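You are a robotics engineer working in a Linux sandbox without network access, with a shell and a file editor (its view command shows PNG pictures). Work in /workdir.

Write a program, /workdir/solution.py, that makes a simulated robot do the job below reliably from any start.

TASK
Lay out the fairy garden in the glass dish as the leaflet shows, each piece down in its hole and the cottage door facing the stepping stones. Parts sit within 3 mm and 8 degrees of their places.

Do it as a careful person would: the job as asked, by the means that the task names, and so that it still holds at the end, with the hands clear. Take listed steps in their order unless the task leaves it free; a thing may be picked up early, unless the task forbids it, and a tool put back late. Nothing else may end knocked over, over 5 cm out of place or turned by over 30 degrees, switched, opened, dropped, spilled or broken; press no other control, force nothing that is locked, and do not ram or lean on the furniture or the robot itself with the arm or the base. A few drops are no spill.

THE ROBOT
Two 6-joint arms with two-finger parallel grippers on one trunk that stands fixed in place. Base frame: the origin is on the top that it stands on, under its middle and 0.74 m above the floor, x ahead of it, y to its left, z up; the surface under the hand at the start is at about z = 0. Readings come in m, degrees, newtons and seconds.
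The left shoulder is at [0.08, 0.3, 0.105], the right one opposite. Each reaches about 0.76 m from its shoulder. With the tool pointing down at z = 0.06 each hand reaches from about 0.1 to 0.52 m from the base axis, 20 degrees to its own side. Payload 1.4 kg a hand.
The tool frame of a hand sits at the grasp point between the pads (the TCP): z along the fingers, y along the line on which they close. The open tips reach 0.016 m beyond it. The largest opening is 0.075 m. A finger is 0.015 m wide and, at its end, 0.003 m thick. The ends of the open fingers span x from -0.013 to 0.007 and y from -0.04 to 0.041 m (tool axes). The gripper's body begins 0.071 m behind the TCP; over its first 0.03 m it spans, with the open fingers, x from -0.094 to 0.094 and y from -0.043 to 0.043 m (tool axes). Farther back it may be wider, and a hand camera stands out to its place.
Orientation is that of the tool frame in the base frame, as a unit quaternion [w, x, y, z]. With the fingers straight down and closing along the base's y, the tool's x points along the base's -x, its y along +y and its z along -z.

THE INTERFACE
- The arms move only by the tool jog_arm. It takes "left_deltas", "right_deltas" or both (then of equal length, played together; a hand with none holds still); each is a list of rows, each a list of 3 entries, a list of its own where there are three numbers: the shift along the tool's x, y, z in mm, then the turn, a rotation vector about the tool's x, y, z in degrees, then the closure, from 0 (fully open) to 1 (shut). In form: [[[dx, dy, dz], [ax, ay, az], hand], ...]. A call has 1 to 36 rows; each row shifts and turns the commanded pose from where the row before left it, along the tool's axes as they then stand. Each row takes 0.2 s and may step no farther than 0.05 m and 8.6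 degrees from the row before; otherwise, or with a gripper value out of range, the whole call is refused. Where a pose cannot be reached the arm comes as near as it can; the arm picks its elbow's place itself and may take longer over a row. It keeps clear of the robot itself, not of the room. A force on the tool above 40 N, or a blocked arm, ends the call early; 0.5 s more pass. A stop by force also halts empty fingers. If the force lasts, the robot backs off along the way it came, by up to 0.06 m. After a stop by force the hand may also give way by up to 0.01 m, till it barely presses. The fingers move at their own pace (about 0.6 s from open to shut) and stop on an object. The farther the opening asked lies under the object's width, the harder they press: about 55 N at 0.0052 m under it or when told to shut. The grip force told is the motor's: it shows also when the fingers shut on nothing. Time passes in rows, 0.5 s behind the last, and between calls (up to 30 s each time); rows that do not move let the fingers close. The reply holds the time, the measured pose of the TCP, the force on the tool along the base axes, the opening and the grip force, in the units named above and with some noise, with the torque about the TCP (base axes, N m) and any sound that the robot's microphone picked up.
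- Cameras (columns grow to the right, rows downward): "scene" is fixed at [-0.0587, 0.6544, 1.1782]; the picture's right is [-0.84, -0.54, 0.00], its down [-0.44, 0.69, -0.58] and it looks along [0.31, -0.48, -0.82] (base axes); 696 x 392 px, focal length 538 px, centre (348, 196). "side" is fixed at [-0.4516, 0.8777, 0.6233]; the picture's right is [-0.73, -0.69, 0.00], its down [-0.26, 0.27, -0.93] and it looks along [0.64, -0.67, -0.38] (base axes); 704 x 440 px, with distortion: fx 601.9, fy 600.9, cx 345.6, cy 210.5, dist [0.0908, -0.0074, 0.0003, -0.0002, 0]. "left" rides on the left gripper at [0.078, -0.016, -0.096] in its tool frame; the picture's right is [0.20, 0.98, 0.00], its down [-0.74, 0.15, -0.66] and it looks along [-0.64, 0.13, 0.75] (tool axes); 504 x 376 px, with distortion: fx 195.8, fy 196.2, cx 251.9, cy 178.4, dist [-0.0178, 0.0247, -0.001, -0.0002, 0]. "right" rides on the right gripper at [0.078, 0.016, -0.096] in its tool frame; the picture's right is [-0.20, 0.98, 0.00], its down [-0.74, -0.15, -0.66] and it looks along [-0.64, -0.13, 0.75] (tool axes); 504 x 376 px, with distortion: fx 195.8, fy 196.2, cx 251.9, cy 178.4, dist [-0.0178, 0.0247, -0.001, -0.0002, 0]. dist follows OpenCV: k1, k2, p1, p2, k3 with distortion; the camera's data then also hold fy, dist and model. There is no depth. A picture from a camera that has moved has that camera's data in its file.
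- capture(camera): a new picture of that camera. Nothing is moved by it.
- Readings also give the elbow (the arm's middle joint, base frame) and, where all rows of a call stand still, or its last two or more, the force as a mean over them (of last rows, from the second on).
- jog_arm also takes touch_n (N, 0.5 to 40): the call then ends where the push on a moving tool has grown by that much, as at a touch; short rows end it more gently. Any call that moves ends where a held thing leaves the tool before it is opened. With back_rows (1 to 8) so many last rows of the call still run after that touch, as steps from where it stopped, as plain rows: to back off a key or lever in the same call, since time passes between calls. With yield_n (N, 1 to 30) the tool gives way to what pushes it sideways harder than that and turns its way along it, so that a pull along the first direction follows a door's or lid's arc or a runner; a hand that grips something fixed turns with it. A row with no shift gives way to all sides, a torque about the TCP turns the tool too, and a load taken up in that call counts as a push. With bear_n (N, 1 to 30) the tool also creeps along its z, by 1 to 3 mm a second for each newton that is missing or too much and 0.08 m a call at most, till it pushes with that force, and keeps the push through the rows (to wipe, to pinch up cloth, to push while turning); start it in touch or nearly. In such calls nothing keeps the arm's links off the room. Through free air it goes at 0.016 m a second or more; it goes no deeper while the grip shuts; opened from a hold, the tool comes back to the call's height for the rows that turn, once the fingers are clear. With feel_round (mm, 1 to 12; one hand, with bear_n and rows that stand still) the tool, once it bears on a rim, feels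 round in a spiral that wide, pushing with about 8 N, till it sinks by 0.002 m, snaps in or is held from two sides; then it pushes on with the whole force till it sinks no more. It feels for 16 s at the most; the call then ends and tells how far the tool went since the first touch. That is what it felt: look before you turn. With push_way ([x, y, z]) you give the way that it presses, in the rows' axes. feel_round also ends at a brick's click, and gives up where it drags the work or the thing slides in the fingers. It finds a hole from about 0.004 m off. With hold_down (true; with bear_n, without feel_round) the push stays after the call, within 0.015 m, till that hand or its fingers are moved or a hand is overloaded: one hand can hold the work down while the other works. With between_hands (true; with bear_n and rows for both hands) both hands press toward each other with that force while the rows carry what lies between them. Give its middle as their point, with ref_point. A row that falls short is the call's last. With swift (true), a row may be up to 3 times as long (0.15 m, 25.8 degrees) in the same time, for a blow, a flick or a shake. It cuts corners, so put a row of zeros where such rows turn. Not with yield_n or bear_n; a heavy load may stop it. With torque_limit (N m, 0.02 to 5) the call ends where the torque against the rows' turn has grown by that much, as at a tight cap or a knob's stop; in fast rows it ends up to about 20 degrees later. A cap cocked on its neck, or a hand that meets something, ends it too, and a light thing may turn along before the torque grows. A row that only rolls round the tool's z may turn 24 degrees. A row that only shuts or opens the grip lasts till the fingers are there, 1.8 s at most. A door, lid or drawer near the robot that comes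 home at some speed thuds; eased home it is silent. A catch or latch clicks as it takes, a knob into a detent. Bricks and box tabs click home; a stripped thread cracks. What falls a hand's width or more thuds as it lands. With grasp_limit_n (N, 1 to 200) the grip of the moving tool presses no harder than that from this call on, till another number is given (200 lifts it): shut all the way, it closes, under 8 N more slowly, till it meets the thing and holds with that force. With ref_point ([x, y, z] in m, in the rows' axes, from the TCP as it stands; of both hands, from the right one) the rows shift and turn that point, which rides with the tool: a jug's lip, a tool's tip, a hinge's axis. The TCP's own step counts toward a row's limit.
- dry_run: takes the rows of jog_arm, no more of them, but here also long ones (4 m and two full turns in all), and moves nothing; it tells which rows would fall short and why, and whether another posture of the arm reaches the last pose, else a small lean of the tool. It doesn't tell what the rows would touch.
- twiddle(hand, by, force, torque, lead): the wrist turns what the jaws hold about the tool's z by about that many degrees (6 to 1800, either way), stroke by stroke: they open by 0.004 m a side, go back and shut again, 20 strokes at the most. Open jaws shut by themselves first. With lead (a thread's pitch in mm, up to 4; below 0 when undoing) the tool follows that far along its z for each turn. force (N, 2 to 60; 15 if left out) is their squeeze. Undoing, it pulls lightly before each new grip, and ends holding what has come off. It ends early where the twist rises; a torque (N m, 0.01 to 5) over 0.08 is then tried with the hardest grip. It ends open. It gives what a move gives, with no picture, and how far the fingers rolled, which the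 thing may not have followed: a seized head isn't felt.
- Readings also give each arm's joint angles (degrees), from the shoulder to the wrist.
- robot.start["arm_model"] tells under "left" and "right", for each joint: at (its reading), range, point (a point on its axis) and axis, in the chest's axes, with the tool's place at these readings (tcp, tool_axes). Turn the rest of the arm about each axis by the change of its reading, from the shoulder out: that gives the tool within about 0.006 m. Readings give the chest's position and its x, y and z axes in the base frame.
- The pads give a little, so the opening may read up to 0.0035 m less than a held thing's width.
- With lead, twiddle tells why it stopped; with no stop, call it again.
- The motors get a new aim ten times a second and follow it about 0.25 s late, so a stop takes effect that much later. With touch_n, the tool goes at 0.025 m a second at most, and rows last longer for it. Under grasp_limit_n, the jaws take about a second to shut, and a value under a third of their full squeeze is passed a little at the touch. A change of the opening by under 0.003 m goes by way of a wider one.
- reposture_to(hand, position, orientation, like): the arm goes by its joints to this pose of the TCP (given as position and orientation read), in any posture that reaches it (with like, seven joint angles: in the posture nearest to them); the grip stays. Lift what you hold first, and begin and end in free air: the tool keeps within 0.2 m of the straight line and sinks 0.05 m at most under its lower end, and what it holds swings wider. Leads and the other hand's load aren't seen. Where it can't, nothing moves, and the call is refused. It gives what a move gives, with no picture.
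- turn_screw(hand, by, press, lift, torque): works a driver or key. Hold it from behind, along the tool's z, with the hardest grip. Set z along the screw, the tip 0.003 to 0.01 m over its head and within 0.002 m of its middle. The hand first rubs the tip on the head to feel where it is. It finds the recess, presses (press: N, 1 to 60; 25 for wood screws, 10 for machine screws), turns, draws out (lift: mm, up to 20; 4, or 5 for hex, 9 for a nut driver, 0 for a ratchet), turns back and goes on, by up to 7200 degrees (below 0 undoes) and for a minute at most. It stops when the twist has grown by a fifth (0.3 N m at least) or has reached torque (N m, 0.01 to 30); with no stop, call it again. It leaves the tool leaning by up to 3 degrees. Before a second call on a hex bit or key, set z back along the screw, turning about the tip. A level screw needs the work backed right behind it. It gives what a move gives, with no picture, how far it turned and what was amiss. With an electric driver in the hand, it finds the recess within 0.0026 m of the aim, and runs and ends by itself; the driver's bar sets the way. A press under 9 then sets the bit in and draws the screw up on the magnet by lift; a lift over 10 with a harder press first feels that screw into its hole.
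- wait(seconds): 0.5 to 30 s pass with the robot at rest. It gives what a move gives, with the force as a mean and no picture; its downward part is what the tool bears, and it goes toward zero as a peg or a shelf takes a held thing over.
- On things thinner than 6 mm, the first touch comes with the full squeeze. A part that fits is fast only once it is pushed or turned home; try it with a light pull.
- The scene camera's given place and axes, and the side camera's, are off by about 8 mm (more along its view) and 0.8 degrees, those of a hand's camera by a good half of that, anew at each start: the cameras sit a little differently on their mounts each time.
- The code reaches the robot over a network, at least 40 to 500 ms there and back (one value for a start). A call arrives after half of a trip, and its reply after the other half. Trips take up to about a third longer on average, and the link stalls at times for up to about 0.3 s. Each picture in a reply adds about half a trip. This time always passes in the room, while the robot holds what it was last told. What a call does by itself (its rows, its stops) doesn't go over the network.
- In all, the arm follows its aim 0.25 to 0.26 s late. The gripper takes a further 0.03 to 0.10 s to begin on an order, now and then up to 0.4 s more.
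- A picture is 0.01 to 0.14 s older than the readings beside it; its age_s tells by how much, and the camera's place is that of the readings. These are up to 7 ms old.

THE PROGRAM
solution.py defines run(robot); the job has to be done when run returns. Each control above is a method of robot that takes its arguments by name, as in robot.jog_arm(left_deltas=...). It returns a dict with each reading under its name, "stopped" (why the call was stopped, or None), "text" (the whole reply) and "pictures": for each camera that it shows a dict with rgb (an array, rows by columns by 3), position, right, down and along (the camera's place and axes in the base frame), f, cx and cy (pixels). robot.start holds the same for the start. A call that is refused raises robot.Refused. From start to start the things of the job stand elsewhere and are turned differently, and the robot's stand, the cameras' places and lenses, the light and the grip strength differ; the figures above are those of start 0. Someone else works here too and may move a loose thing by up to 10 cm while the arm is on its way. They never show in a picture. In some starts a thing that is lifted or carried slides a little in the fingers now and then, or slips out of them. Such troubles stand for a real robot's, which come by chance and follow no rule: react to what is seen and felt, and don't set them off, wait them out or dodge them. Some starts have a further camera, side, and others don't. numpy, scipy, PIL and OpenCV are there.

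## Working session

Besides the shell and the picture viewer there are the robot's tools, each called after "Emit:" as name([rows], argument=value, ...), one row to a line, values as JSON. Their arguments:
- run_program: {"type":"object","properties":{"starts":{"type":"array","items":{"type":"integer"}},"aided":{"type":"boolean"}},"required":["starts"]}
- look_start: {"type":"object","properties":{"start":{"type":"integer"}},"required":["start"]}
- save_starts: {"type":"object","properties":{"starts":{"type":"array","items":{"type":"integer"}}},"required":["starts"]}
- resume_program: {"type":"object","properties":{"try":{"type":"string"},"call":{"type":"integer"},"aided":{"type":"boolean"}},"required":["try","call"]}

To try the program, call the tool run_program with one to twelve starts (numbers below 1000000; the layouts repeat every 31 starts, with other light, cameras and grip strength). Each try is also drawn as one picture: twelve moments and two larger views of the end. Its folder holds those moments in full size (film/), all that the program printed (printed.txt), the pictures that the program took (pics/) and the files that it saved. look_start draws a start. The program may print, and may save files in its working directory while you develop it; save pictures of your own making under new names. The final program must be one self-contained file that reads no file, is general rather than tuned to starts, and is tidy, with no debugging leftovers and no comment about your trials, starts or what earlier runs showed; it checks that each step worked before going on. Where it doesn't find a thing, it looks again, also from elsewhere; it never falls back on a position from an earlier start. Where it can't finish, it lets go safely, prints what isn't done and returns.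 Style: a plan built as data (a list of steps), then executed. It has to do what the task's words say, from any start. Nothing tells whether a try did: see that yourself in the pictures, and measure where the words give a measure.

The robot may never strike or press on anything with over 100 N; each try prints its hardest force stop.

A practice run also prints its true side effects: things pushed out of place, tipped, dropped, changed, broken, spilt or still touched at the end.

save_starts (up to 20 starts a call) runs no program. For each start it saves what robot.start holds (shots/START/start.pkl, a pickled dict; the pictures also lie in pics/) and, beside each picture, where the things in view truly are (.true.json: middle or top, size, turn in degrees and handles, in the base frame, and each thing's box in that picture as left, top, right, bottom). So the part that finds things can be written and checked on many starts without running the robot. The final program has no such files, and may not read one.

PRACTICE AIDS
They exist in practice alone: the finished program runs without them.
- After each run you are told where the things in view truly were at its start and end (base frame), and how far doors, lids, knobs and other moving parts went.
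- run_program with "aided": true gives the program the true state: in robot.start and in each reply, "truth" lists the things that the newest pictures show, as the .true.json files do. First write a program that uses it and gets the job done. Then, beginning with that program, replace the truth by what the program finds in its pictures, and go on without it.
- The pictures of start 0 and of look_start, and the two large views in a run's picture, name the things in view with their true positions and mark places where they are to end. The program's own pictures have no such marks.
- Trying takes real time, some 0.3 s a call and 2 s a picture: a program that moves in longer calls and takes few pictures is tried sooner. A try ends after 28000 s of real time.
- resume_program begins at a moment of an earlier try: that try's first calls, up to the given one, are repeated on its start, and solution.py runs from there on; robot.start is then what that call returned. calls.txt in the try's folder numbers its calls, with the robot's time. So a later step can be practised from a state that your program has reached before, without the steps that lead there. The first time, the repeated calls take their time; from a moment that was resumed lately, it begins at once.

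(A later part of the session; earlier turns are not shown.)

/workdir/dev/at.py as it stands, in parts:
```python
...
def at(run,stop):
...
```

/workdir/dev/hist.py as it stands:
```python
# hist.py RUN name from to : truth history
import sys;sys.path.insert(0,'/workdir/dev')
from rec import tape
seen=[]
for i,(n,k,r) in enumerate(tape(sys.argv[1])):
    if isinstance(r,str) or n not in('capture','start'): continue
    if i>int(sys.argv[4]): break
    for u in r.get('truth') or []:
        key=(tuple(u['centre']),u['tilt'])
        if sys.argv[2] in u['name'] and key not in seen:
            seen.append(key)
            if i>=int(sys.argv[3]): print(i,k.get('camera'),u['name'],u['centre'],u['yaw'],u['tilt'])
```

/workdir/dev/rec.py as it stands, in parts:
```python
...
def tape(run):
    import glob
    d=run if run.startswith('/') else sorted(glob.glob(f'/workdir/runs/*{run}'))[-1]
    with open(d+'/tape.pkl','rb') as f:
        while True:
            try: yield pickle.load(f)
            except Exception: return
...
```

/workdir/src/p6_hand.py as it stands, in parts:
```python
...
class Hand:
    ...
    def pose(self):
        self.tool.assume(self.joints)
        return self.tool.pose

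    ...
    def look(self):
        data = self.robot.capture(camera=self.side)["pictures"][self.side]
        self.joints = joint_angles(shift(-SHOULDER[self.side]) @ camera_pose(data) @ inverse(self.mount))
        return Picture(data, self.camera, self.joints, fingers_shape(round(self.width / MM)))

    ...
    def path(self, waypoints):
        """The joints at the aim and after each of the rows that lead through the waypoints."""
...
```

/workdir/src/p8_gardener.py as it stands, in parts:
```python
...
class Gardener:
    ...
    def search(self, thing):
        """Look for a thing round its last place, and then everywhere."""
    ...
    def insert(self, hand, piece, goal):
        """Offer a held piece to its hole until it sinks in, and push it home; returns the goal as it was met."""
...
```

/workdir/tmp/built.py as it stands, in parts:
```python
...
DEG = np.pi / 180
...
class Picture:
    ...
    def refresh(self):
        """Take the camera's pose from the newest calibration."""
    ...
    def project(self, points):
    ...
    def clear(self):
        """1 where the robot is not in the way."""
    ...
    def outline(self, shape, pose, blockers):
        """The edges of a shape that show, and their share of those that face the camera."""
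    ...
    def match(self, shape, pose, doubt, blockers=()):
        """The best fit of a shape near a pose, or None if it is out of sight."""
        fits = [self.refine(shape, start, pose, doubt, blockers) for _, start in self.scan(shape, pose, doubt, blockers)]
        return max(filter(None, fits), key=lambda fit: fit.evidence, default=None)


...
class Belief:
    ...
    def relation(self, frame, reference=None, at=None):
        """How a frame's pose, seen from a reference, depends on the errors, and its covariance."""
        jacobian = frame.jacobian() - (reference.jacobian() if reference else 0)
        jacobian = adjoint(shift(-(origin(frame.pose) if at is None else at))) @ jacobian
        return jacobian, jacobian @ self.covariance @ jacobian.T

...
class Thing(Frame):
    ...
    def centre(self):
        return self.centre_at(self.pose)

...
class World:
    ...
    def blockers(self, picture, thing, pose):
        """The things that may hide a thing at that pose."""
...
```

```bash
cd /workdir && python -c "
import sys;sys.path.insert(0,'dev')
from rec import *
print(next(tape('033_start53'))[2]['arm_model']['left'])" | cut -c1-900; grep -n "ROUTE fence" runs/033_start50/out.txt; dev/lg 033_start50 470 600 'regained|hover|watch|verify|sight' 150 | tail -32;  dev/lg 033_start61 265 400 'regained|hover|verify' 150 | head -24
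```

```text
{'at': [-61.13, 22.08, 0.0, 80.91, 76.37, 90.64, -60.86], 'range': [[-148.0, 173.0], [-88.0, 118.0], [0.0, 0.0], [2.0, 175.0], [-88.0, 88.0], [2.0, 178.0], [-118.0, 118.0]], 'point': [[0.06, 0.3, -0.0409], [0.0697, 0.3175, 0.0], [0.0697, 0.3175, 0.0], [0.1176, 0.4044, 0.2447], [0.2394, 0.6253, 0.2481], [0.2588, 0.6606, 0.1745], [0.2396, 0.6265, 0.1388]], 'axis': [[0.0, 0.0, -1.0], [-0.8757, 0.4828, 0.0], [0.0, 0.0, 0.0], [-0.8757, 0.4828, 0.0], [-0.8757, 0.4828, 0.0], [0.4828, 0.8757, 0.0112], [0.0043, -0.0152, 0.9999]], 'slides': [False, False, False, False, False, False, False], 'tcp': [0.195, 0.6283, 0.008], 'tool_axes': [[-1.0, -0.0048, 0.0043], [-0.0047, 0.9999, 0.0152], [-0.0043, 0.0152, -0.9999]]}
209:431 ROUTE fence right cost 27.3 tilt 40 width 4 left fence [ 26.0   4.6 124.6  11.7  16.0  19.9]
223:462 ROUTE fence right cost 3.0 tilt 15 width 52 right fence [ 28.4  34.0  82.5  68.9  14.3 -62.0]
299:591 ROUTE fence right cost 10.0 tilt 20 width 52 right fence [ 23.6  29.7  84.4  72.4  18.9 114.1]
471 down 0 [-0.1 0.5 0.1 -0.5 -0.5 1.4] | err [4.0 -4.7 -0.3] tilt 0/0 foot 011
474 down 1 [0 -0.2 -0.3 -0.1 0.1 -0.6] | err [4.0 -4.7 -0.3] tilt 0/0 foot 011
476 held 50.90 [0 0 0 -0.8 0 0.7] | err [2.8 -4.7 -0.3] tilt 0/1 foot 011
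485 landed 0 1.8 of 10.0 [-0.2 0.2 -0.1 -0.4 -0.8 -8.2] [0.3 5.1 6.3] | err [-1.4 -0.6 -1.2] tilt 0/0 foot 05
491 landed 1 0.7 of 10.0 [-0.5 0.3 0.2 -0.4 0.8 -9.4] [-0.4 -1.8 3.6] | err [-1.3 -1.3 -1.0] tilt 1/1 foot 05
497 landed 2 0.7 of 10.0 [-0.4 0.3 0.4 -0.7 -0.3 -9.4] [-0.5 5.4 7.0] | err [-1.0 -1.2 -1.0] tilt 1/1 foot 05
504 landed 3 0.5 of 10.0 [-0.2 0.3 -0.1 -2.0 -0.5 -9.5] [-1.5 5.4 8.6] | err [-1.7 -1.0 -0.9] tilt 0/1 foot 05
510 landed 4 0.7 of 10.0 [-0.6 0.4 -0.2 0.7 -2.2 -9.3] [-0.3 2.4 7.2] | err [-1.5 -0.3 -0.1] tilt 1/1 foot 049
515 landed 5 0 of 10.0 [0.3 0.6 -0.1 1.3 2.6 -10.0] [-0.6 3.5 6.4] | err [-1.1 -0.9 0.7] tilt 1/1 foot 05
519 landed 6 0.2 of 10.0 [-0.1 0.3 -0.2 3.2 0.6 -9.8] [-1.0 4.4 8.4] | err [-0.9 -1.0 -0.6] tilt 0/1 foot 05
525 landed 7 -0.2 of 10.0 [-0.3 0.2 -0.2 -0.5 2.1 -10.2] [-1.4 0.5 6.0] | err [-2.2 -0.5 -0.2] tilt 0/1 foot 05
529 landed 8 0.2 of 10.0 [-0.6 0.9 -0.2 -1.4 -2.4 -9.9] [-0.8 5.0 10.0] | err [-1.6 -1.1 -0.5] tilt 1/2 foot 05
535 landed 9 0 of 10.0 [0.3 0.1 0.1 -3.7 0.7 -10.0] [-0.8 4.6 7.2] | err [-0.9 0.1 -0.4] tilt 0/0 foot 05
539 landed 10 -0.3 of 10.0 [-0.4 0.8 0 -4.2 -2.5 -10.3] [-1.0 4.2 7.7] | err [-1.7 -1.0 -0.0] tilt 1/1 foot 05
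545 landed 11 0.1 of 10.0 [0.1 0.3 -0.3 -0.4 -4.5 -9.9] [-0.8 5.5 7.5] | err [-1.4 -0.8 -0.5] tilt 0/1 foot 05
551 landed 12 0.4 of 10.0 [-0.5 0 0.1 2.4 -4.0 -9.6] [-0.2 4.1 6.1] | err [-1.1 -0.5 0.2] tilt 1/1 foot 049
559 landed 13 -0.6 of 10.0 [-0.3 0.1 0 4.0 -1.3 -10.6] [-0.4 2.9 6.6] | err [-1.7 -1.2 0.2] tilt 0/1 foot 05
562 landed 14 -0.1 of 10.0 [-0.1 0.1 0 5.0 0.9 -10.1] [-0.4 4.5 6.2] | err [-1.6 -0.2 -0.2] tilt 0/1 foot 05
567 landed 15 -0.3 of 10.0 [-0.1 0.2 0 1.1 4.2 -10.3] [-0.8 0.2 3.3] | err [-0.9 -0.5 -0.1] tilt 0/1 foot 05
571 landed 16 -0.5 of 10.0 [-1.0 0.1 0 -1.2 4.4 -10.5] [0.4 4.7 5.7] | err [-1.5 -1.1 0.1] tilt 1/1 foot 05
577 landed 17 0.2 of 10.0 [-0.1 0.4 -0.2 -3.3 3.5 -9.8] [-1.0 5.7 8.8] | err [-1.5 -0.9 -0.5] tilt 0/1 foot 05
Setback: the right hand does not get the fence into its hole.
587 landed 0 9.0 of 9.0 [0 0.1 0.1 0.4 0.5 -0.0] [1.9 2.9 8.2] | err [-0.6 -0.5 -0.4] tilt 0/0 foot 011
591 ROUTE fence right cost 10.0 tilt 20 width 52 right fence [23.6 29.7 84.4 72.4 18.9 114.1]
599 down 0 [0.1 0.1 -0.2 0.5 0 -0.3] | err [5.4 -4.3 -0.2] tilt 0/0 foot 011
265 shifted yellow toadstool 118.70 1.00 [-10.7 11.0 0.1 -5.6 -5.1 -2.8]
265 watch [58.0 74.4] [-0.2 15.3 0 5.9 0 4.1] | err [2.0 -0.2 -5.5] tilt 15/1 foot 058
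268 watch [43.0 77.8] [0.3 -0.9 0 1.7 0 -3.3] | err [0.2 -1.7 -2.9] tilt 0/13 foot 079
273 landed 0 4.5 of 14.0 [-0.2 0 0 -0.1 -0.5 -9.5] [0.7 0.2 9.6] | err [0 -1.0 -3.7] tilt 0/13 foot 047
274 landed 0 5.6 of 14.0 [-1.0 0.7 0.1 -0.2 -0.6 -8.6] [-1.7 0.3 14.1] | err [-0.2 -0.2 -4.6] tilt 1/14 foot 047
277 watch [44.4 74.4] [0 -1.5 0 -0.6 0 -0.2] | err [-1.8 -3.3 -1.4] tilt 1/12 foot 058
280 landed 1 2.0 of 14.0 [-0.2 -0.1 0.1 -0.1 0 -12.0] [-0.1 0.1 10.7] | err [-3.0 -2.5 -2.3] tilt 0/11 foot 048
283 watch [46.0 72.2] [0 -0.7 0 -0.3 0 -0.0] | err [-3.5 -4.3 0.6] tilt 1/11 foot 053
286 landed 2 0.5 of 14.0 [-0.1 0 0.2 -0.7 0.5 -13.5] [-0.9 0.7 8.9] | err [-3.5 -3.9 -0.8] tilt 0/10 foot 048
289 watch [50.7 74.7] [0 -0.8 0 -0.3 0 -0.0] | err [-3.3 -4.1 0.8] tilt 1/10 foot 054
292 landed 3 0.2 of 14.0 [-0.5 0.4 -0.1 -2.7 -0.1 -13.8] [0.5 0.2 7.7] | err [-3.6 -3.4 -0.4] tilt 1/10 foot 048
296 landed 4 0.4 of 14.0 [-0.2 0.1 -0.2 2.2 -1.5 -13.6] [0.3 1.3 11.0] | err [-4.4 -3.9 -0.6] tilt 0/9 foot 048
299 watch [50.5 74.2] [0 -0.6 0 -0.3 0 -0.0] | err [-3.6 -4.5 0.5] tilt 1/9 foot 056
302 landed 5 0.1 of 14.0 [-0.3 0.4 -0.1 1.4 1.3 -13.9] [1.5 0.8 11.5] | err [-3.8 -3.8 0.6] tilt 0/9 foot 048
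308 landed 6 0.2 of 14.0 [-0.3 0.1 0.1 2.0 -0.2 -13.8] [0.5 1.3 9.8] | err [-4.2 -4.3 -0.4] tilt 0/9 foot 048
311 watch [48.5 73.5] [0 -0.5 0 -0.2 0 -0.0] | err [-3.6 -4.9 1.4] tilt 1/8 foot 053
314 landed 7 -0.4 of 14.0 [-0.3 0 0 -1.3 2.2 -14.4] [0.2 1.3 10.2] | err [-3.9 -3.7 0.1] tilt 0/8 foot 049
322 landed 8 -0.2 of 14.0 [-0.4 -0.1 0.1 -1.4 -3.0 -14.2] [-0.5 1.6 9.0] | err [-3.8 -3.5 -0.1] tilt 0/8 foot 049
325 watch [51.5 73.5] [0 -0.4 0 -0.2 0 -0.1] | err [-4.0 -4.5 1.0] tilt 0/8 foot 054
329 landed 9 -0.4 of 14.0 [-0.4 0.3 -0.2 -3.6 1.0 -14.4] [-1.8 -0.1 6.5] | err [-3.7 -3.6 0.2] tilt 1/8 foot 049
333 landed 10 -0.5 of 14.0 [-0.2 0.3 0.2 -2.0 -1.9 -14.5] [1.5 1.8 8.8] | err [-4.3 -3.6 0.3] tilt 0/8 foot 049
336 watch [48.6 73.0] [0 0.2 0 0.1 0 0.1] | err [-3.5 -4.4 1.1] tilt 0/7 foot 054
339 landed 11 -0.2 of 14.0 [-0.1 0.1 -0.1 -1.4 -4.1 -14.2] [0.3 1.1 7.5] | err [-3.8 -3.3 -0.0] tilt 0/8 foot 049
344 landed 12 0.1 of 14.0 [-0.5 0.4 0.1 0.9 -4.4 -13.9] [1.2 1.6 10.4] | err [-3.3 -2.2 -0.3] tilt 1/8 foot 049
```

```bash
cd /workdir && python dev/hist.py 033_start50 fence 476 520; sed -n 1,24p src/p2b*.py; cat src/p3*.py | sed -n 60,238p
```

```text
480 right picket fence [0.248, 0.153, 0.103] 95.0 1
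482 right picket fence [0.246, 0.154, 0.069] 95.0 1
488 right picket fence [0.249, 0.154, 0.076] 95.0 0
494 right picket fence [0.248, 0.153, 0.074] 95.0 0
500 right picket fence [0.25, 0.154, 0.077] 95.0 0
513 right picket fence [0.247, 0.154, 0.074] 95.0 0
# ------------------------------------------------------------------------------ the kit

SOIL = 50
# The dish's holes: x, y, depth, and the radius or the two half sides. The cottage is at +y.
HOLES = {
    "pond": (78, -25, 6, 23.35),
    "door stone": (4, 0, 6, 13.35),
    "gate stone": (-3, -40, 6, 13.35),
    "cottage": (0, 50, 8, 23.1, 19.1),
    "right toadstool": (48, 18, 14, 6.1),
    "left toadstool": (-48, 14, 14, 6.1),
    "front toadstool": (-46, -36, 14, 6.1),
    "left fern": (-95, 52, 16, 18.3),
    "right fern": (95, 52, 16, 18.3),
    "moss": (-96, -26, 10, 19.35),
    "left fence": (-62, -75, 10, 27, 3.05),
    "right fence": (58, -75, 10, 27, 3.05),
}
# Seats on other pieces: that piece, the height of the seat on it, and its depth.
MOUNTS = {"cottage top": ("cottage", 33.1, 9), "roof peg": ("roof", 30, 11)}
# The plants: the radius and height of the plug, the profile of the leaves, and their roughness.
PLANTS = {"fern": (17, 30, ((5, 30), (17, 58), (14, 80)), 1.5), "moss": (18.1, 22, ((18.2, 22), (14, 31), (5, 36)), 3)}
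HOLDER_SLOTS = shift([(50 * MM, 0, 11 * MM), (85 * MM, 0, 11 * MM)]) @ turn(Z, 90 * DEG)
GLASS_RIM = [Solid(wall) for side in (1, -1)
    @staticmethod
    def sample(image, pixels):
        pixels = pixels.astype(np.float32)
        if pixels.ndim == 2:
            return cv2.remap(image, pixels[None], None, cv2.INTER_LINEAR)[0]
        return cv2.remap(image, pixels, None, cv2.INTER_LINEAR)

    @cached_property
    def clear(self):
        """1 where the robot is not in the way."""
        mask = np.ones(self.rgb.shape[:2], np.uint8)
        for shape, pose in self.blockers:
            for solid in shape.solids:
                corners = apply(pose, solid.corners)
                ahead = corners[(corners - self.eye) @ self.pose[:3, Z] > 5 * MM]
                if len(ahead):
                    cv2.fillConvexPoly(mask, cv2.convexHull(self.project(ahead).astype(np.int32)), 0)
        return cv2.erode(mask, np.ones((5, 5)))

    @cached_property
    def white(self):
        """The colour of the grey table in this picture."""
        table = grid(np.arange(0, 0.6, 0.01), np.arange(-0.7, 0.8, 0.01), [0])
        table = table[self.sees(table)]
        sources = [self.sample(self.rgb, self.project(table))] if len(table) else []
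        for colours in sources + [self.rgb[::4, ::4].reshape(-1, 3)]:
            high, low = colours.max(1).astype(float), colours.min(1)
            grey = colours[(high > 80) & (low > 0.76 * high) & (high < 250)]
            if len(grey) > 150:
                blueness = grey[:, 2] / grey[:, 0]
                return np.median(grey[blueness >= np.median(blueness)], 0).astype(np.float32)
        return np.full(3, 150, np.float32)

    def paint_maps(self):
        """For each paint, how well each pixel agrees with it (0 to 100)."""
        hue, saturation, value = cv2.split(cv2.cvtColor(self.rgb / self.white, cv2.COLOR_RGB2HSV))
        hue[hue > 300] -= 360
        green = np.ascontiguousarray(self.rgb[..., 1])
        contrast = green / (cv2.medianBlur(green, 61) + np.float32(1))
        maps = []
        for bands in PAINTS.values():
            agreement = np.float32(1)
            for channel, (a, b, c, d) in zip((hue, saturation, value, contrast), bands):
                agreement = np.minimum(agreement, np.minimum((channel - a) / (b - a), (d - channel) / (d - c)))
            maps.append((100 * np.maximum(agreement, 0)).astype(np.int8))
        return maps

    def paint(self, name):
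        return self.responses[DIRECTIONS + PAINT_INDEX[name]].view(np.uint8)

    @cached_property
    def gradients(self):
        """The slopes of each colour along the rows and the columns, in 32nds of a level a pixel."""
        smooth = cv2.GaussianBlur(self.rgb.astype(np.float32), (0, 0), 0.6)
        return [cv2.Scharr(smooth, cv2.CV_32F, *order).astype(np.int16) for order in ((1, 0), (0, 1))]

    @cached_property
    def responses(self):
        """Maps (-100 to 100) of edges in each direction, followed by those of the paints."""
        gx, gy = (cv2.GaussianBlur(gradient / np.float32(32), (0, 0), 0.7) for gradient in self.gradients)
        xx, yy, xy = (np.einsum("ijk,ijk->ij", a, b) for a, b in ((gx, gx), (gy, gy), (gx, gy)))
        gain = 100 / (xx + yy + 30)
        angles = np.arange(DIRECTIONS, dtype=np.float32) * 2 * np.pi / DIRECTIONS
        maps = [((xx - yy) * np.cos(angle) + 2 * xy * np.sin(angle)) * gain for angle in angles]
        maps = np.concatenate([np.array(maps, np.int8), self.paint_maps()])
        maps[:, [0, -1]] = maps[:, :, [0, -1]] = 0
        return maps

    def outline(self, shape, pose, blockers):
        """The edges of a shape that show, and their share of those that face the camera."""
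        edges = shape.edges
        view = apply(inverse(pose), self.eye[None]) - edges.point
        first, second = (view * edges.face).sum(1) > 0, (view * edges.other_face).sum(1) > 0
        edges = subset(edges, np.where(edges.sharp, first | second, first ^ second))
        points = apply(pose, edges.point)
        pixels = self.project(points)
        along = (self.project(points + 0.1 * edges.along @ pose[:3, :3].T) - pixels) * 10
        outline = Outline(points, pixels, unit(along[:, ::-1] * (-1, 1)), length(along) * edges.trust, edges.side)
        seen = self.sees(points, [(shape, pose), *blockers])
        return subset(outline, seen), edges.trust[seen].sum() / max(edges.trust.sum(), 1e-9)

    def patches(self, shape, pose, blockers):
        """The painted spots of a shape that show; small marks count for more than their area."""
        spots = shape.spots
        area = spots.area * (unit(apply(inverse(pose), self.eye[None]) - spots.point) * spots.face).sum(1)
        patches = subset(Patches(apply(pose, spots.point), area, spots.paint), area > 0.2 * spots.area)
        patches = subset(patches, self.sees(patches.point, [(shape, pose), *blockers]))
        weight = patches.weight / np.sqrt(np.bincount(patches.paint, patches.weight)[patches.paint])
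        return patches._replace(weight=weight / max(weight.sum(), 1e-9))

    def lookup(self, channels, pixels):
        columns = np.clip(pixels[..., 0], 0, self.size[0] - 1)
        rows = np.clip(pixels[..., 1], 0, self.size[1] - 1)
        return self.responses.ravel().take((channels * self.size[1] + rows) * self.size[0] + columns)

    def nearest_edges(self, outline, reach):
        """How far along each normal the picture's edge lies, and how clear it is (0 to 1)."""
        steps = np.arange(-reach - 0.5, reach + 0.51, 0.5)
        probes = outline.pixel[:, None] + steps[:, None] * outline.normal[:, None]
        gx, gy = (cv2.remap(image, probes.astype(np.float32), None, cv2.INTER_CUBIC) / 32 for image in self.gradients)
        across = gx * outline.normal[:, None, :1] + gy * outline.normal[:, None, 1:]
        strength = length(across) * (across.sum(-1) * outline.side[:, None] >= 0)
        clarity = (strength ** 2 / ((gx * gx + gy * gy).sum(-1) + 12)) ** 2
        before, here, after = strength[:, :-2], strength[:, 1:-1], strength[:, 2:]
        clarity = clarity[:, 1:-1] * ((here >= before) & (here > after))
        best = (clarity * np.sqrt(here) / (1 + 2 * (steps[1:-1] / reach) ** 2)).argmax(1)
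        before, here, after, clarity = (v[np.arange(len(best)), best] for v in (before, here, after, clarity))
        between = np.clip(0.25 * (before - after) / np.minimum(before - 2 * here + after, -1e-6), -0.5, 0.5)
        return steps[best + 1] + between, clarity

    def scan(self, shape, pose, doubt, blockers):
        """Coarse search round a pose, as wide as its covariance: (merit, pose) pairs, best first."""
        outline, patches = self.outline(shape, pose, blockers)[0], self.patches(shape, pose, blockers)
        if len(outline.point) < 6 or len(patches.point) < 2:
            return []
        outline = subset(outline, np.searchsorted(np.cumsum(outline.weight), np.arange(0.5, 70) / 70 * outline.weight.sum()))
        patches = subset(patches, np.searchsorted(np.cumsum(patches.weight), np.arange(0.5, 35) / 35))
        direction = np.arctan2(outline.normal[:, 1], outline.normal[:, 0]) * DIRECTIONS / np.pi
        channels = np.r_[direction.round().astype(int) % DIRECTIONS, patches.paint + DIRECTIONS].astype(np.int32)
        points = apply(inverse(pose), np.vstack([outline.point, patches.point]))
        values, vectors = np.linalg.eigh(doubt)
        root = vectors * np.sqrt(np.maximum(values, 0))

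        # Split the doubt into what slides the shape across the picture and what deforms it.
        pixels = self.project(apply(pose, points))
        motion = (self.project(apply(nudged(pose, 0.01 * root.T), points)) - pixels) / 0.01
        slide = motion.mean(1)
        unslide = np.linalg.solve(slide.T @ slide + 0.3 * np.eye(2), slide.T)
        draws = np.random.default_rng(0).normal(size=(60, 6))
        draws -= draws @ slide @ unslide
        deformation = np.sqrt(np.square(np.tensordot(draws, motion, 1)).sum(-1).mean())
        draws = np.vstack([np.zeros(6), draws[:int(8 * deformation ** 2)]])
        reach = np.minimum(3 * length(slide.T) + 1, 70)
        stride = 1 if reach.max() < 7 else 2 if reach.max() < 30 else 3
        slides = grid(*(np.arange(-(r // stride), r // stride + 1) * stride for r in reach)).astype(np.int32)
        cost = np.square(slides @ unslide).sum(1)
        slides, cost = slides[cost < 12], cost[cost < 12]
        found = []
        for draw, pixels in zip(draws, self.project(apply(nudged(pose, draws @ root.T), points))):
            merit = self.lookup(channels, pixels.round().astype(np.int32) + slides[:, None]).mean(1) / 100 - 0.004 * cost
            best = merit.argmax()
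            found.append((merit[best], root @ (draw + slides[best] @ unslide)))
        found.sort(key=lambda pair: -pair[0])
        return [(merit, nudged(pose, step)) for merit, step in found[:3]]

    def refine(self, shape, start, pose, doubt, blockers, reaches=(4, 3, 2, 2, 1.5)):
        """Pull a shape from `start` onto the picture's edges, with (pose, doubt) as the prior."""
        step = change(pose, start)
        for reach in reaches:
            current = nudged(pose, step)
            outline, shown = self.outline(shape, current, blockers)
            if len(outline.point) < 6:
                return None
            offset, clarity = self.nearest_edges(outline, reach)
            moved = self.project(outline.point + 1e-5 * np.eye(3)[:, None]) - outline.pixel
            slope = (moved * outline.normal).sum(-1).T / 1e-5
            jacobian = np.c_[np.cross(outline.point - origin(current), slope), slope]
            target = offset + jacobian @ step
            for _ in range(3):
                weight = 2 * outline.weight * clarity / (1 + (offset / (0.3 * reach)) ** 2) ** 1.5
                information, pull = (jacobian.T * weight) @ jacobian, (jacobian.T * weight) @ target
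                step = doubt @ np.linalg.solve(np.eye(6) + information @ doubt, pull)
                offset = target - jacobian @ step
        current = nudged(pose, step)
        edges = np.average(clarity * np.exp(-0.5 * (offset / 0.7) ** 2), weights=outline.weight + 1e-9)
        score = edges * self.painted(shape, current, blockers)
        extent = (outline.weight / self.scale(outline.point)).sum() / shape.radius
        return Fit(score, score * extent ** 0.75, current, information, pull, shown)

    def painted(self, shape, pose, blockers):
        """How well the picture's colours agree with those of a posed shape (0 to 1)."""
        patches = self.patches(shape, pose, blockers)
        pixels = self.project(patches.point).round().astype(int)
        return self.lookup(patches.paint + DIRECTIONS, pixels) @ patches.weight / 100

    def match(self, shape, pose, doubt, blockers=()):
        """The best fit of a shape near a pose, or None if it is out of sight."""
        fits = [self.refine(shape, start, pose, doubt, blockers) for _, start in self.scan(shape, pose, doubt, blockers)]
        return max(filter(None, fits), key=lambda fit: fit.evidence, default=None)
```

```bash
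cd /workdir && cat > dev/of.py <<'E'
import glob,re,sys,numpy as np,collections
np.set_printoptions(precision=2,suppress=True,linewidth=200)
L=collections.defaultdict(list);N=collections.defaultdict(list)
for pat in sys.argv[1:]:
  for f in glob.glob(f'/workdir/runs/{pat}*/out.txt'):
    cur=None;seq={}
    def flush():
        if seq:
            N[cur].append(max(seq)+1)
            for k,v in seq.items(): L[cur].append(v)
        seq.clear()
    for l in open(f):
        m=re.search(r'ROUTE (.*) (left|right) cost',l)
        if m: flush();cur=m[1].split()[-1]
        m=re.search(r'landed (\d+) (\S+) of (\S+) \[(.*?)\] \[.*?\](?: \| err \[(.*?)\])?',l)
        if m and float(m[3])>0:
            d=np.array(m[4].split(),float)[3:5];e=np.array((m[5] or '0 0').split(),float)[:2]
            if int(m[1])<max(seq,default=0): flush()
            seq[int(m[1])]=(int(m[1]),float(m[2])>max(.6*float(m[3]),2),*d,*e)
    flush()
for k,v in L.items():
    v=np.array(v);t=np.hypot(*(v[:,2:4]+v[:,4:6]).T);f=v[v[:,0]==0]
    print(k,'offers',np.bincount(N[k])[1:],'| err rms',np.sqrt((f[:,4:6].clip(-4,4)**2).mean(0)),'land rms',np.sqrt((f[:,2:4]**2).mean(0)))
    print('    p(true miss)',[f"{v[s,1].mean():.2f}/{s.sum()}" for a,b in((0,.7),(.7,1.2),(1.2,1.7),(1.7,2.2),(2.2,3),(3,9)) if (s:=(t>=a)&(t<b)).any()])
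E
python dev/of.py 027 028 029 033
```

```text
pond offers [28] | err rms [0.85 1.  ] land rms [0.62 0.87]
    p(true miss) ['1.00/10', '1.00/11', '1.00/5', '1.00/2']
stone offers [56  1  0  0  0  0  0  0  0  0  0  0  0  0  0  0  0  1] | err rms [1.05 0.81] land rms [0.9  0.87]
    p(true miss) ['0.94/17', '0.93/30', '0.92/13', '0.00/4', '0.50/2', '0.00/10']
cottage offers [20  4  3] | err rms [0.9  0.94] land rms [0.64 0.7 ]
    p(true miss) ['1.00/12', '0.86/14', '1.00/3', '0.00/2', '0.00/6']
roof offers [23  4] | err rms [0.86 0.74] land rms [0.73 0.63]
    p(true miss) ['1.00/10', '0.94/16', '1.00/2', '0.00/2', '0.00/1']
chimney offers [22  2  1  1] | err rms [0.73 1.1 ] land rms [0.63 0.92]
    p(true miss) ['0.94/18', '0.71/7', '0.80/5', '0.00/2', '0.00/1']
toadstool offers [79  2  2  0  1  0  0  0  0  0  0  0  0  0  0  0  0  1] | err rms [0.79 0.87] land rms [0.83 0.83]
    p(true miss) ['0.98/45', '0.87/30', '0.82/17', '0.00/1', '0.00/1', '0.00/17']
fern offers [53  3] | err rms [1.48 1.18] land rms [0.95 0.89]
    p(true miss) ['1.00/15', '1.00/22', '0.95/19', '1.00/1', '0.00/2']
moss offers [28] | err rms [1.08 1.3 ] land rms [0.92 0.91]
    p(true miss) ['1.00/7', '1.00/11', '1.00/6', '1.00/4']
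fence offers [48  5  3  0  0  2  0  1  0  0  0  0  1  0  0  0  0  1] | err rms [1.07 1.04] land rms [1.36 0.77]
    p(true miss) ['0.96/25', '0.93/15', '0.83/24', '0.20/10', '0.00/14', '0.00/24']
```

```bash
cd /workdir && cat > tmp/e.py <<'E'
import sys;sys.path.insert(0,'dev')
from at import *
run='033_start61';T=[r if i in(265,268,283) else None for i,(n,k,r) in zip(range(290),tape(run))];ims=[]
for c in (265,268,283):
    G=at(run,c-1);h=G.hands[1];p=h.load;h.robot=types.SimpleNamespace(capture=lambda **k:T[c]);pic=h.look();pic.refresh();W=G.world
    jac,doubt=W.belief.relation(p,pic.camera);loose=jac[:,p.slots]*p.freedom;bl=W.blockers(pic,p,p.pose);row=[]
    for k in (0.1,1,2):
        f=pic.match(p.shape,p.pose,doubt+k*k*loose@loose.T,bl);print(c,k,'%.2f %.2f'%f[:2],'tilt %.0f'%(np.arccos(f.pose[2,2])/DEG),[u['tilt'] for u in T[c]['truth'] if 'yellow' in u['name']])
        u,v=pic.project(p.centre[None])[0].astype(int);im=cv2.resize(pic.rgb[v-45:v+45,u-45:u+45,::-1],None,fx=3,fy=3,interpolation=cv2.INTER_CUBIC)
        if not row: row.append(im.copy())
        for q in pic.outline(p.shape,f.pose,bl)[0].pixel: cv2.circle(im,tuple(((q-(u-45,v-45)+.5)*3).astype(int)),0,(255,0,255))
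        row.append(im)
    ims.append(np.hstack(row))
cv2.imwrite('tmp/v.png',np.vstack(ims))
E
python tmp/e.py;  dev/lg 033_start61 245 265 'regained|hover|verify' 150
```

```text
265 0.1 0.59 2.01 tilt 1 [1]
265 1 0.58 2.29 tilt 15 [1]
265 2 0.59 2.35 tilt 15 [1]
268 0.1 0.43 1.63 tilt 1 [13]
268 1 0.36 1.31 tilt 2 [13]
268 2 0.47 1.62 tilt 14 [13]
283 0.1 0.46 1.72 tilt 1 [11]
283 1 0.50 1.87 tilt 5 [11]
283 2 0.51 1.95 tilt 4 [11]
249 ROUTE yellow toadstool right cost 6.8 tilt 15 width 24 right toadstool [1.5 48.4 54.2 61.4 -0.2 8.8]
252 sight yellow toadstool 0.65 [0 0 0 0 0 0] | err [0 -6.6 -0.2] tilt 0/0 foot 0
254 sight yellow toadstool 0.66 [0 0 0 0 -0.3 -0.0] | err [0 -6.9 -0.2] tilt 0/0 foot 0
257 down 0 [0 0.1 0 0 1.6 1.0] | err [0 -6.9 -0.2] tilt 0/0 foot 0
259 held 22.70 [0 -0.3 0 -2.6 0 -3.4] | err [-0.1 -6.1 -0.2] tilt 0/1 foot 0
263 watch [55.2 74.9] [0.4 -2.0 0 -0.6 -0.6 -0.4] | err [0.6 -0.1 0.5] tilt 3/1 foot 077
265 shifted yellow toadstool 118.70 1.00 [-10.7 11.0 0.1 -5.6 -5.1 -2.8]
265 watch [58.0 74.4] [-0.2 15.3 0 5.9 0 4.1] | err [2.0 -0.2 -5.5] tilt 15/1 foot 058
```

View /workdir/tmp/v.png

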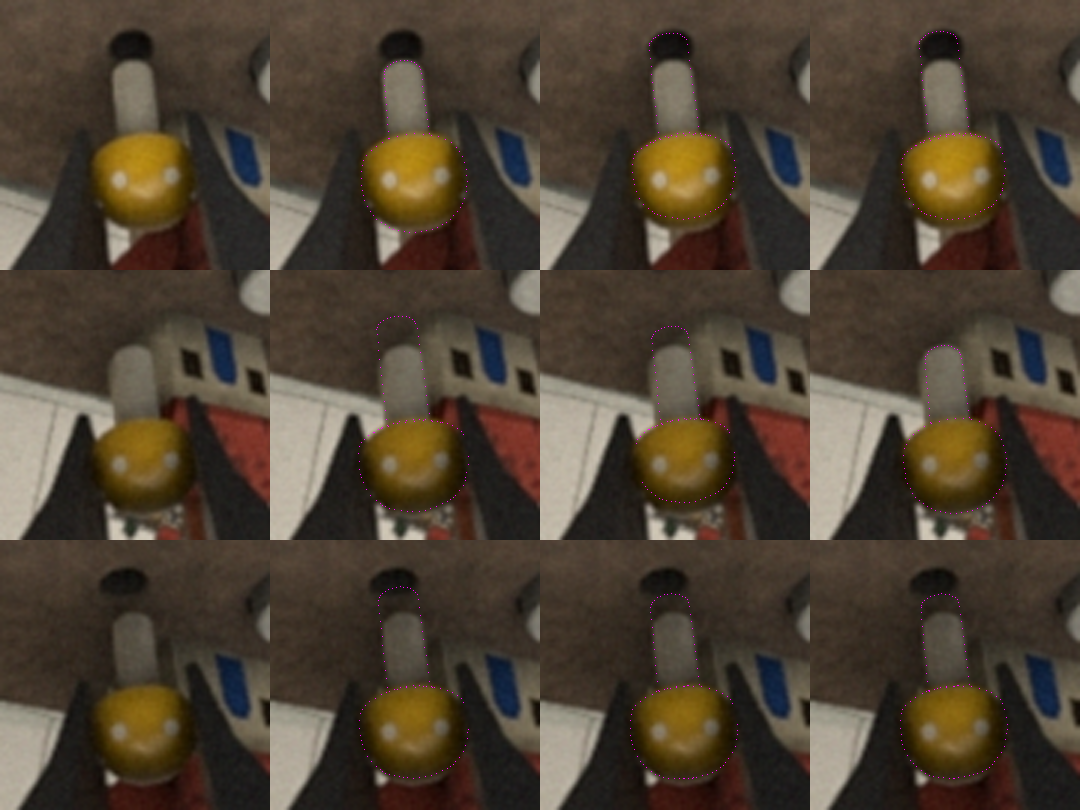

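```bash
cd /workdir && grep -n "def toadstool_shape" -A6 src/p2b*.py; sed -n 1,146p src/p2_*.py | grep -v '^$' | sed -n 1,112p
```

```text
54:def toadstool_shape(paint):
55-    cap = turned((5, 28), (9, 29.8), (11.8, 31.7), (12, 34), (11.9, 37.5), (10.8, 41), (8.6, 43.6), (4.5, 45.5))
56-    return Shape(Solid(cap, paint), Solid(turned((4.9, 0), (4.9, 28)), "pale"))
57-
58-
59-def fence_shape():
60-    pickets = [np.vstack([box(3.5, 2, 11, 32.7, x), [(x, 2, 37.2), (x, -2, 37.2)]]) for x in np.arange(-2, 3) * 11.25]
# ------------------------------------------------------------------------------- shapes
# Sizes are in millimetres. A model's origin is the middle of its foot.
# Paint: trapezoids of hue (degrees), saturation, brightness (the table's is 1) and, where
# given, brightness against the surroundings.
ANY = (-999, -998, 998, 999)
PAINTS = {
    "red": ((-18, -8, 11, 14.5), (0.25, 0.42, 2, 3), (0.1, 0.2, 8, 9)),
    "terracotta": ((10, 14, 22, 26), (0.28, 0.42, 2, 3), (0.12, 0.22, 8, 9)),
    "yellow": ((35, 39.5, 58, 66), (0.33, 0.48, 2, 3), (0.2, 0.38, 8, 9)),
    "green": ((54, 64, 125, 145), (0.15, 0.3, 2, 3), (0.04, 0.1, 8, 9)),
    "blue": ((180, 192, 235, 250), (0.12, 0.28, 2, 3), (0.12, 0.22, 8, 9)),
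    "wood": ((24, 29, 39, 48), (0.24, 0.33, 0.6, 0.72), (0.45, 0.7, 8, 9)),
    "soil": ((12, 20, 33, 40), (0.13, 0.21, 0.42, 0.52), (0.2, 0.32, 0.98, 1.2)),
    "cream": ((28, 35, 62, 75), (0.06, 0.13, 0.33, 0.42), (0.2, 0.4, 8, 9)),
    "dark": (ANY, (-2, -1, 0.45, 0.6), (-2, -1, 0.45, 0.62)),
    "pale": (ANY, (-2, -1, 0.28, 0.42), (0.15, 0.33, 8, 9)),
    "light": (ANY, (-2, -1, 0.2, 0.3), (0.6, 0.8, 8, 9), (1.02, 1.14, 8, 9)),
    "paper": (ANY, (-2, -1, 0.18, 0.26), (1.1, 1.25, 8, 9)),
}
PAINT_INDEX = {name: k for k, name in enumerate(PAINTS)}
# Samples along edges and over faces. An edge with a `side` of 1 is dark on its left.
Edges = namedtuple("Edges", "point along face other_face sharp side trust")
Spots = namedtuple("Spots", "point face area paint")
def ring(radius, z, x=0.0, y=0.0, count=32):
    angle = np.arange(count) * 2 * np.pi / count
    return np.c_[x + radius * np.cos(angle), y + radius * np.sin(angle), np.full(count, z)]
def rectangle(half_x, half_y, z, x=0.0, y=0.0):
    return np.array([(x + i * half_x, y + j * half_y, z) for i, j in ((1, 1), (-1, 1), (-1, -1), (1, -1))])
def turned(*profile):
    """A body of revolution through (radius, height) pairs."""
    return np.vstack([ring(radius, z, count=32 if len(profile) < 4 else 20) for radius, z in profile])
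def box(half_x, half_y, bottom, top, x=0.0, y=0.0):
    return np.vstack([rectangle(half_x, half_y, z, x, y) for z in (bottom, top)])
def joined(parts):
    return type(parts[0])(*map(np.concatenate, zip(*parts)))
def subset(samples, keep):
    return type(samples)(*(field[keep] for field in samples))
def sample_edge(start, end, face, other_face, step, side, trust):
    count = int(np.ceil(length(end - start) / step))
    points = start + np.outer((np.arange(count) + 0.5) / count, end - start)
    sharp = face is other_face or face @ other_face < 0.8
    fields = ((end - start) / count, face, other_face, sharp, side, trust)
    return Edges(points, *(np.repeat([field], count, 0) for field in fields))
def sample_faces(triangles, faces, step, paint):
    areas = length(np.cross(triangles[:, 1] - triangles[:, 0], triangles[:, 2] - triangles[:, 0])) / 2
    count = int(np.clip(areas.sum() / (2 * step) ** 2, 8, 120))
    random = np.random.default_rng(0)
    which = np.searchsorted(np.cumsum(areas), (np.arange(count) + 0.5) / count * areas.sum())
    points = np.einsum("nk,nkd->nd", random.dirichlet((2, 2, 2), count), triangles[which])
    return Spots(points, faces[which], np.full(count, areas.sum() / count), np.full(count, PAINT_INDEX[paint]))
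class Solid:
    """A convex body. `trust` says how well its edges show in pictures."""
    def __init__(self, points, paint=None, trust=1.0):
        self.hull = ConvexHull(np.asarray(points, float) * MM)
        self.corners = self.hull.points[self.hull.vertices]
        self.planes = np.unique(self.hull.equations.round(7), axis=0)
        self.centre = (self.corners.min(0) + self.corners.max(0)) / 2
        self.radius = length(self.corners - self.centre).max()
        self.paint, self.trust = paint, trust
    def edges(self, step):
        faces = self.hull.equations[:, :3]
        for i, (corners, neighbours) in enumerate(zip(self.hull.simplices, self.hull.neighbors)):
            for k, j in enumerate(neighbours):
                if j > i and faces[i] @ faces[j] < 0.9999:
                    start, end = self.hull.points[np.delete(corners, k)]
                    yield sample_edge(start, end, faces[i], faces[j], step, 0, self.trust)
    def spots(self, step):
        return sample_faces(self.hull.points[self.hull.simplices], self.hull.equations[:, :3], step, self.paint)
    def hides(self, eye, points):
        """Which of the points lie behind or inside the body, as seen from the eye."""
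        normals, offsets = self.planes[:, :3], self.planes[:, 3] + 0.15 * MM
        at_eye = normals @ eye + offsets
        rate = (points - eye) @ normals.T
        crossing = -at_eye / np.where(abs(rate) < 1e-12, 1e-12, rate)
        enters = np.where(rate < 0, crossing, 0).max(1)
        leaves = np.where(rate >= 0, crossing, 1).min(1)
        return enters < np.minimum(leaves, 1)
class Patch:
    """A flat mark or a hole's mouth; its corners run anticlockwise as seen from outside."""
    def __init__(self, points, paint=None, trust=1.0, darker=True):
        self.corners = np.asarray(points, float) * MM
        self.face = unit(np.cross(self.corners[1] - self.corners[0], self.corners[2] - self.corners[1]))
        self.paint, self.trust, self.darker = paint, trust, darker
    def edges(self, step):
        for start, end in zip(self.corners, np.roll(self.corners, -1, 0)):
            yield sample_edge(start, end, self.face, self.face, step, int(self.darker), self.trust)
    def spots(self, step):
        fan = np.stack([self.corners, np.roll(self.corners, -1, 0), 0 * self.corners + self.corners.mean(0)], 1)
        return sample_faces(fan, np.tile(self.face, (len(fan), 1)), step, self.paint)
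class Stroke:
    """An open line that shows from one side."""
    paint, trust = None, 1.0
    def __init__(self, points, face):
        self.corners, self.face = np.asarray(points, float) * MM, np.asarray(face, float)
    def edges(self, step):
        for start, end in itertools.pairwise(self.corners):
            yield sample_edge(start, end, self.face, self.face, step, 0, self.trust)
class Shape:
    """What a thing looks like and what room it takes. A `rough` one has edges that stray from the model's."""
    def __init__(self, *parts, step=2.5, rough=1.0):
        self.solids = [part for part in parts if isinstance(part, Solid)]
        self.edges = joined([edge for part in parts if part.trust for edge in part.edges(step * MM)])
        self.spots = joined([part.spots(step * MM) for part in parts if part.paint])
        corners = np.vstack([solid.corners for solid in self.solids])
        self.corners = corners[ConvexHull(corners).vertices]
        self.centre = (corners.min(0) + corners.max(0)) / 2
        self.radius = length(corners - self.centre).max()
        self.rough = rough + (self.radius / 0.16) ** 6
```

```bash
cd /workdir && for f in runs/02[5-9]*/out.txt runs/033*/out.txt; do grep -A1 "shifted.* 1.00 " $f | grep -B1 " watch" | grep -v '^--' | paste - - | sed -E 's/ +/ /g; s/\[ /[/g' | awk -v f=$f '{print substr(f,6,11),$0}' | sed -E 's/1.00 \[[^]]*\]//; s/[0-9]+ watch//' ; done | cut -c1-150 | awk '{n++; if(n<=60)print} END{print n}'
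```

```text
027_start13 997 shifted moss 8.29 	 [53.9 71.6] [0.6 4.4 -0.0 -0.1 -0.4 5.6] | err [1.4 -2.5 -3.6] tilt 5/2 foot 0.052
027_start16 461 shifted moss 16.89 	 [56.4 66.8] [1.2 6.4 -0.0 4.0 0.1 2.7] | err [-0.0 0.5 -3.3] tilt 7/1 foot 0.056
027_start16 464 shifted moss 12.77 	 [62.1 67.2] [-0.3 -5.4 0.0 -3.6 -0.1 -3.0] | err [1.8 -0.1 0.4] tilt 4/4 foot 0.081
027_start17 85 shifted pond 10.79 	 [77.1 73.6] [0.8 -12.2 -0.0 -1.5 -0.1 -0.6] | err [-0.8 0.3 -0.5] tilt 14/14 foot 0.075
027_start17 458 shifted moss 31.82 	 [63.4 78.5] [0.9 8.2 -0.0 2.6 -0.3 6.2] | err [0.5 1.6 -6.6] tilt 8/1 foot 0.054
027_start17 461 shifted moss 25.89 	 [57.2 74.9] [-1.2 -6.5 0.0 -1.7 0.2 -7.1] | err [0.1 -1.2 0.3] tilt 7/7 foot 0.087
029_start13 492 shifted moss 22.72 	 [58.5 74.8] [1.3 7.1 0.0 2.0 -0.3 6.5] | err [1.3 -2.2 -5.4] tilt 7/2 foot 0.053
029_start13 495 shifted moss 23.12 	 [51.3 75.7] [-1.1 -6.8 0.0 -2.2 0.1 -7.0] | err [0.5 0.6 2.2] tilt 6/5 foot 0.079
029_start27 370 shifted fern 50.44 	 [59.4 77.9] [-1.4 8.0 -0.0 4.8 0.1 0.3] | err [1.0 1.5 -1.3] tilt 8/0 foot 0.058
029_start27 373 shifted fern 56.08 	 [66.1 nan] [1.2 -8.1 0.0 -4.4 -0.1 -1.0] | err [4.5 0.4 -0.9] tilt 8/8 foot 0.034
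029_start27 469 shifted moss 23.57 	 [45.0 87.8] [-1.0 4.6 0.0 3.5 -0.2 5.2] | err [-0.5 0.0 -4.9] tilt 5/1 foot 0.056
033_start37 308 shifted roof 4.43 	 [40.3 57.2] [0.5 0.3 0.0 0.0 -0.0 0.0] | err [0.6 -1.3 -0.5] tilt 1/5 foot 0.123
033_start48 89 shifted pond 20.93 	 [83.7 69.3] [0.8 -16.2 -0.0 -1.6 -0.1 -0.5] | err [0.3 0.6 0.9] tilt 17/16 foot 0.072
033_start48 270 shifted roof 5.37 	 [60.8 59.5] [-0.1 -1.7 -0.0 -0.6 0.3 -0.4] | err [0.7 0.1 -1.0] tilt 2/1 foot 0.147
033_start48 465 shifted fern 7.03 	 [52.1 86.2] [-0.8 3.4 0.0 3.0 0.3 -1.4] | err [0.7 0.1 0.3] tilt 3/1 foot 0.057
033_start48 472 shifted fern 5.90 	 [46.1 80.8] [0.3 -3.5 -0.0 -2.8 -0.1 0.7] | err [0.5 -0.9 -0.4] tilt 4/4 foot 0.054
033_start48 503 shifted moss 9.64 	 [59.1 75.8] [0.2 6.0 -0.0 1.3 -0.4 4.4] | err [0.9 1.6 -4.4] tilt 6/1 foot 0.053
033_start48 506 shifted moss 10.50 	 [51.5 73.9] [-0.3 -5.3 0.0 -1.1 0.2 -5.2] | err [-0.4 -1.3 0.9] tilt 5/6 foot 0.083
033_start50 327 shifted red toadstool 11.29 	 [68.0 70.5] [-0.9 -3.9 0.0 -3.6 0.5 -4.6] | err [-0.6 -0.1 0.2] tilt 3/1 foot 0.087
033_start50 420 shifted moss 5.94 	 [61.1 78.6] [0.5 2.3 0.0 0.2 -0.4 4.4] | err [0.6 -0.0 -3.9] tilt 2/1 foot 0.055
033_start59 571 shifted fern 4.91 	 [46.6 80.2] [-0.5 3.4 0.0 2.4 0.2 -0.6] | err [-0.3 -0.5 -0.1] tilt 3/0 foot 0.058
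033_start59 640 shifted fence 32.00 	 [42.6 69.3] [-0.3 5.7 -0.3 3.5 0.1 0.5] | err [-1.2 0.4 -4.1] tilt 6/0 foot 0.057
033_start59 648 shifted fence 5.94 	 [43.4 73.1] [0.2 -3.6 -0.0 -0.9 0.1 -1.8] | err [-1.7 0.7 -2.2] tilt 4/4 foot 0.057
033_start61 265 shifted yellow toadstool 118.70 	 [58.0 74.4] [-0.2 15.3 0.0 5.9 -0.0 4.1] | err [2.0 -0.2 -5.5] tilt 15/1 foot 0.058
033_start61 615 shifted fern 14.81 	 [48.1 69.0] [1.2 5.2 0.0 3.1 0.2 -0.3] | err [1.7 0.2 -1.0] tilt 5/0 foot 0.055
033_start61 618 shifted fern 8.76 	 [45.4 81.5] [-0.7 -4.9 0.0 -2.4 -0.2 -0.2] | err [0.1 0.8 -0.6] tilt 5/6 foot 0.079
26
```

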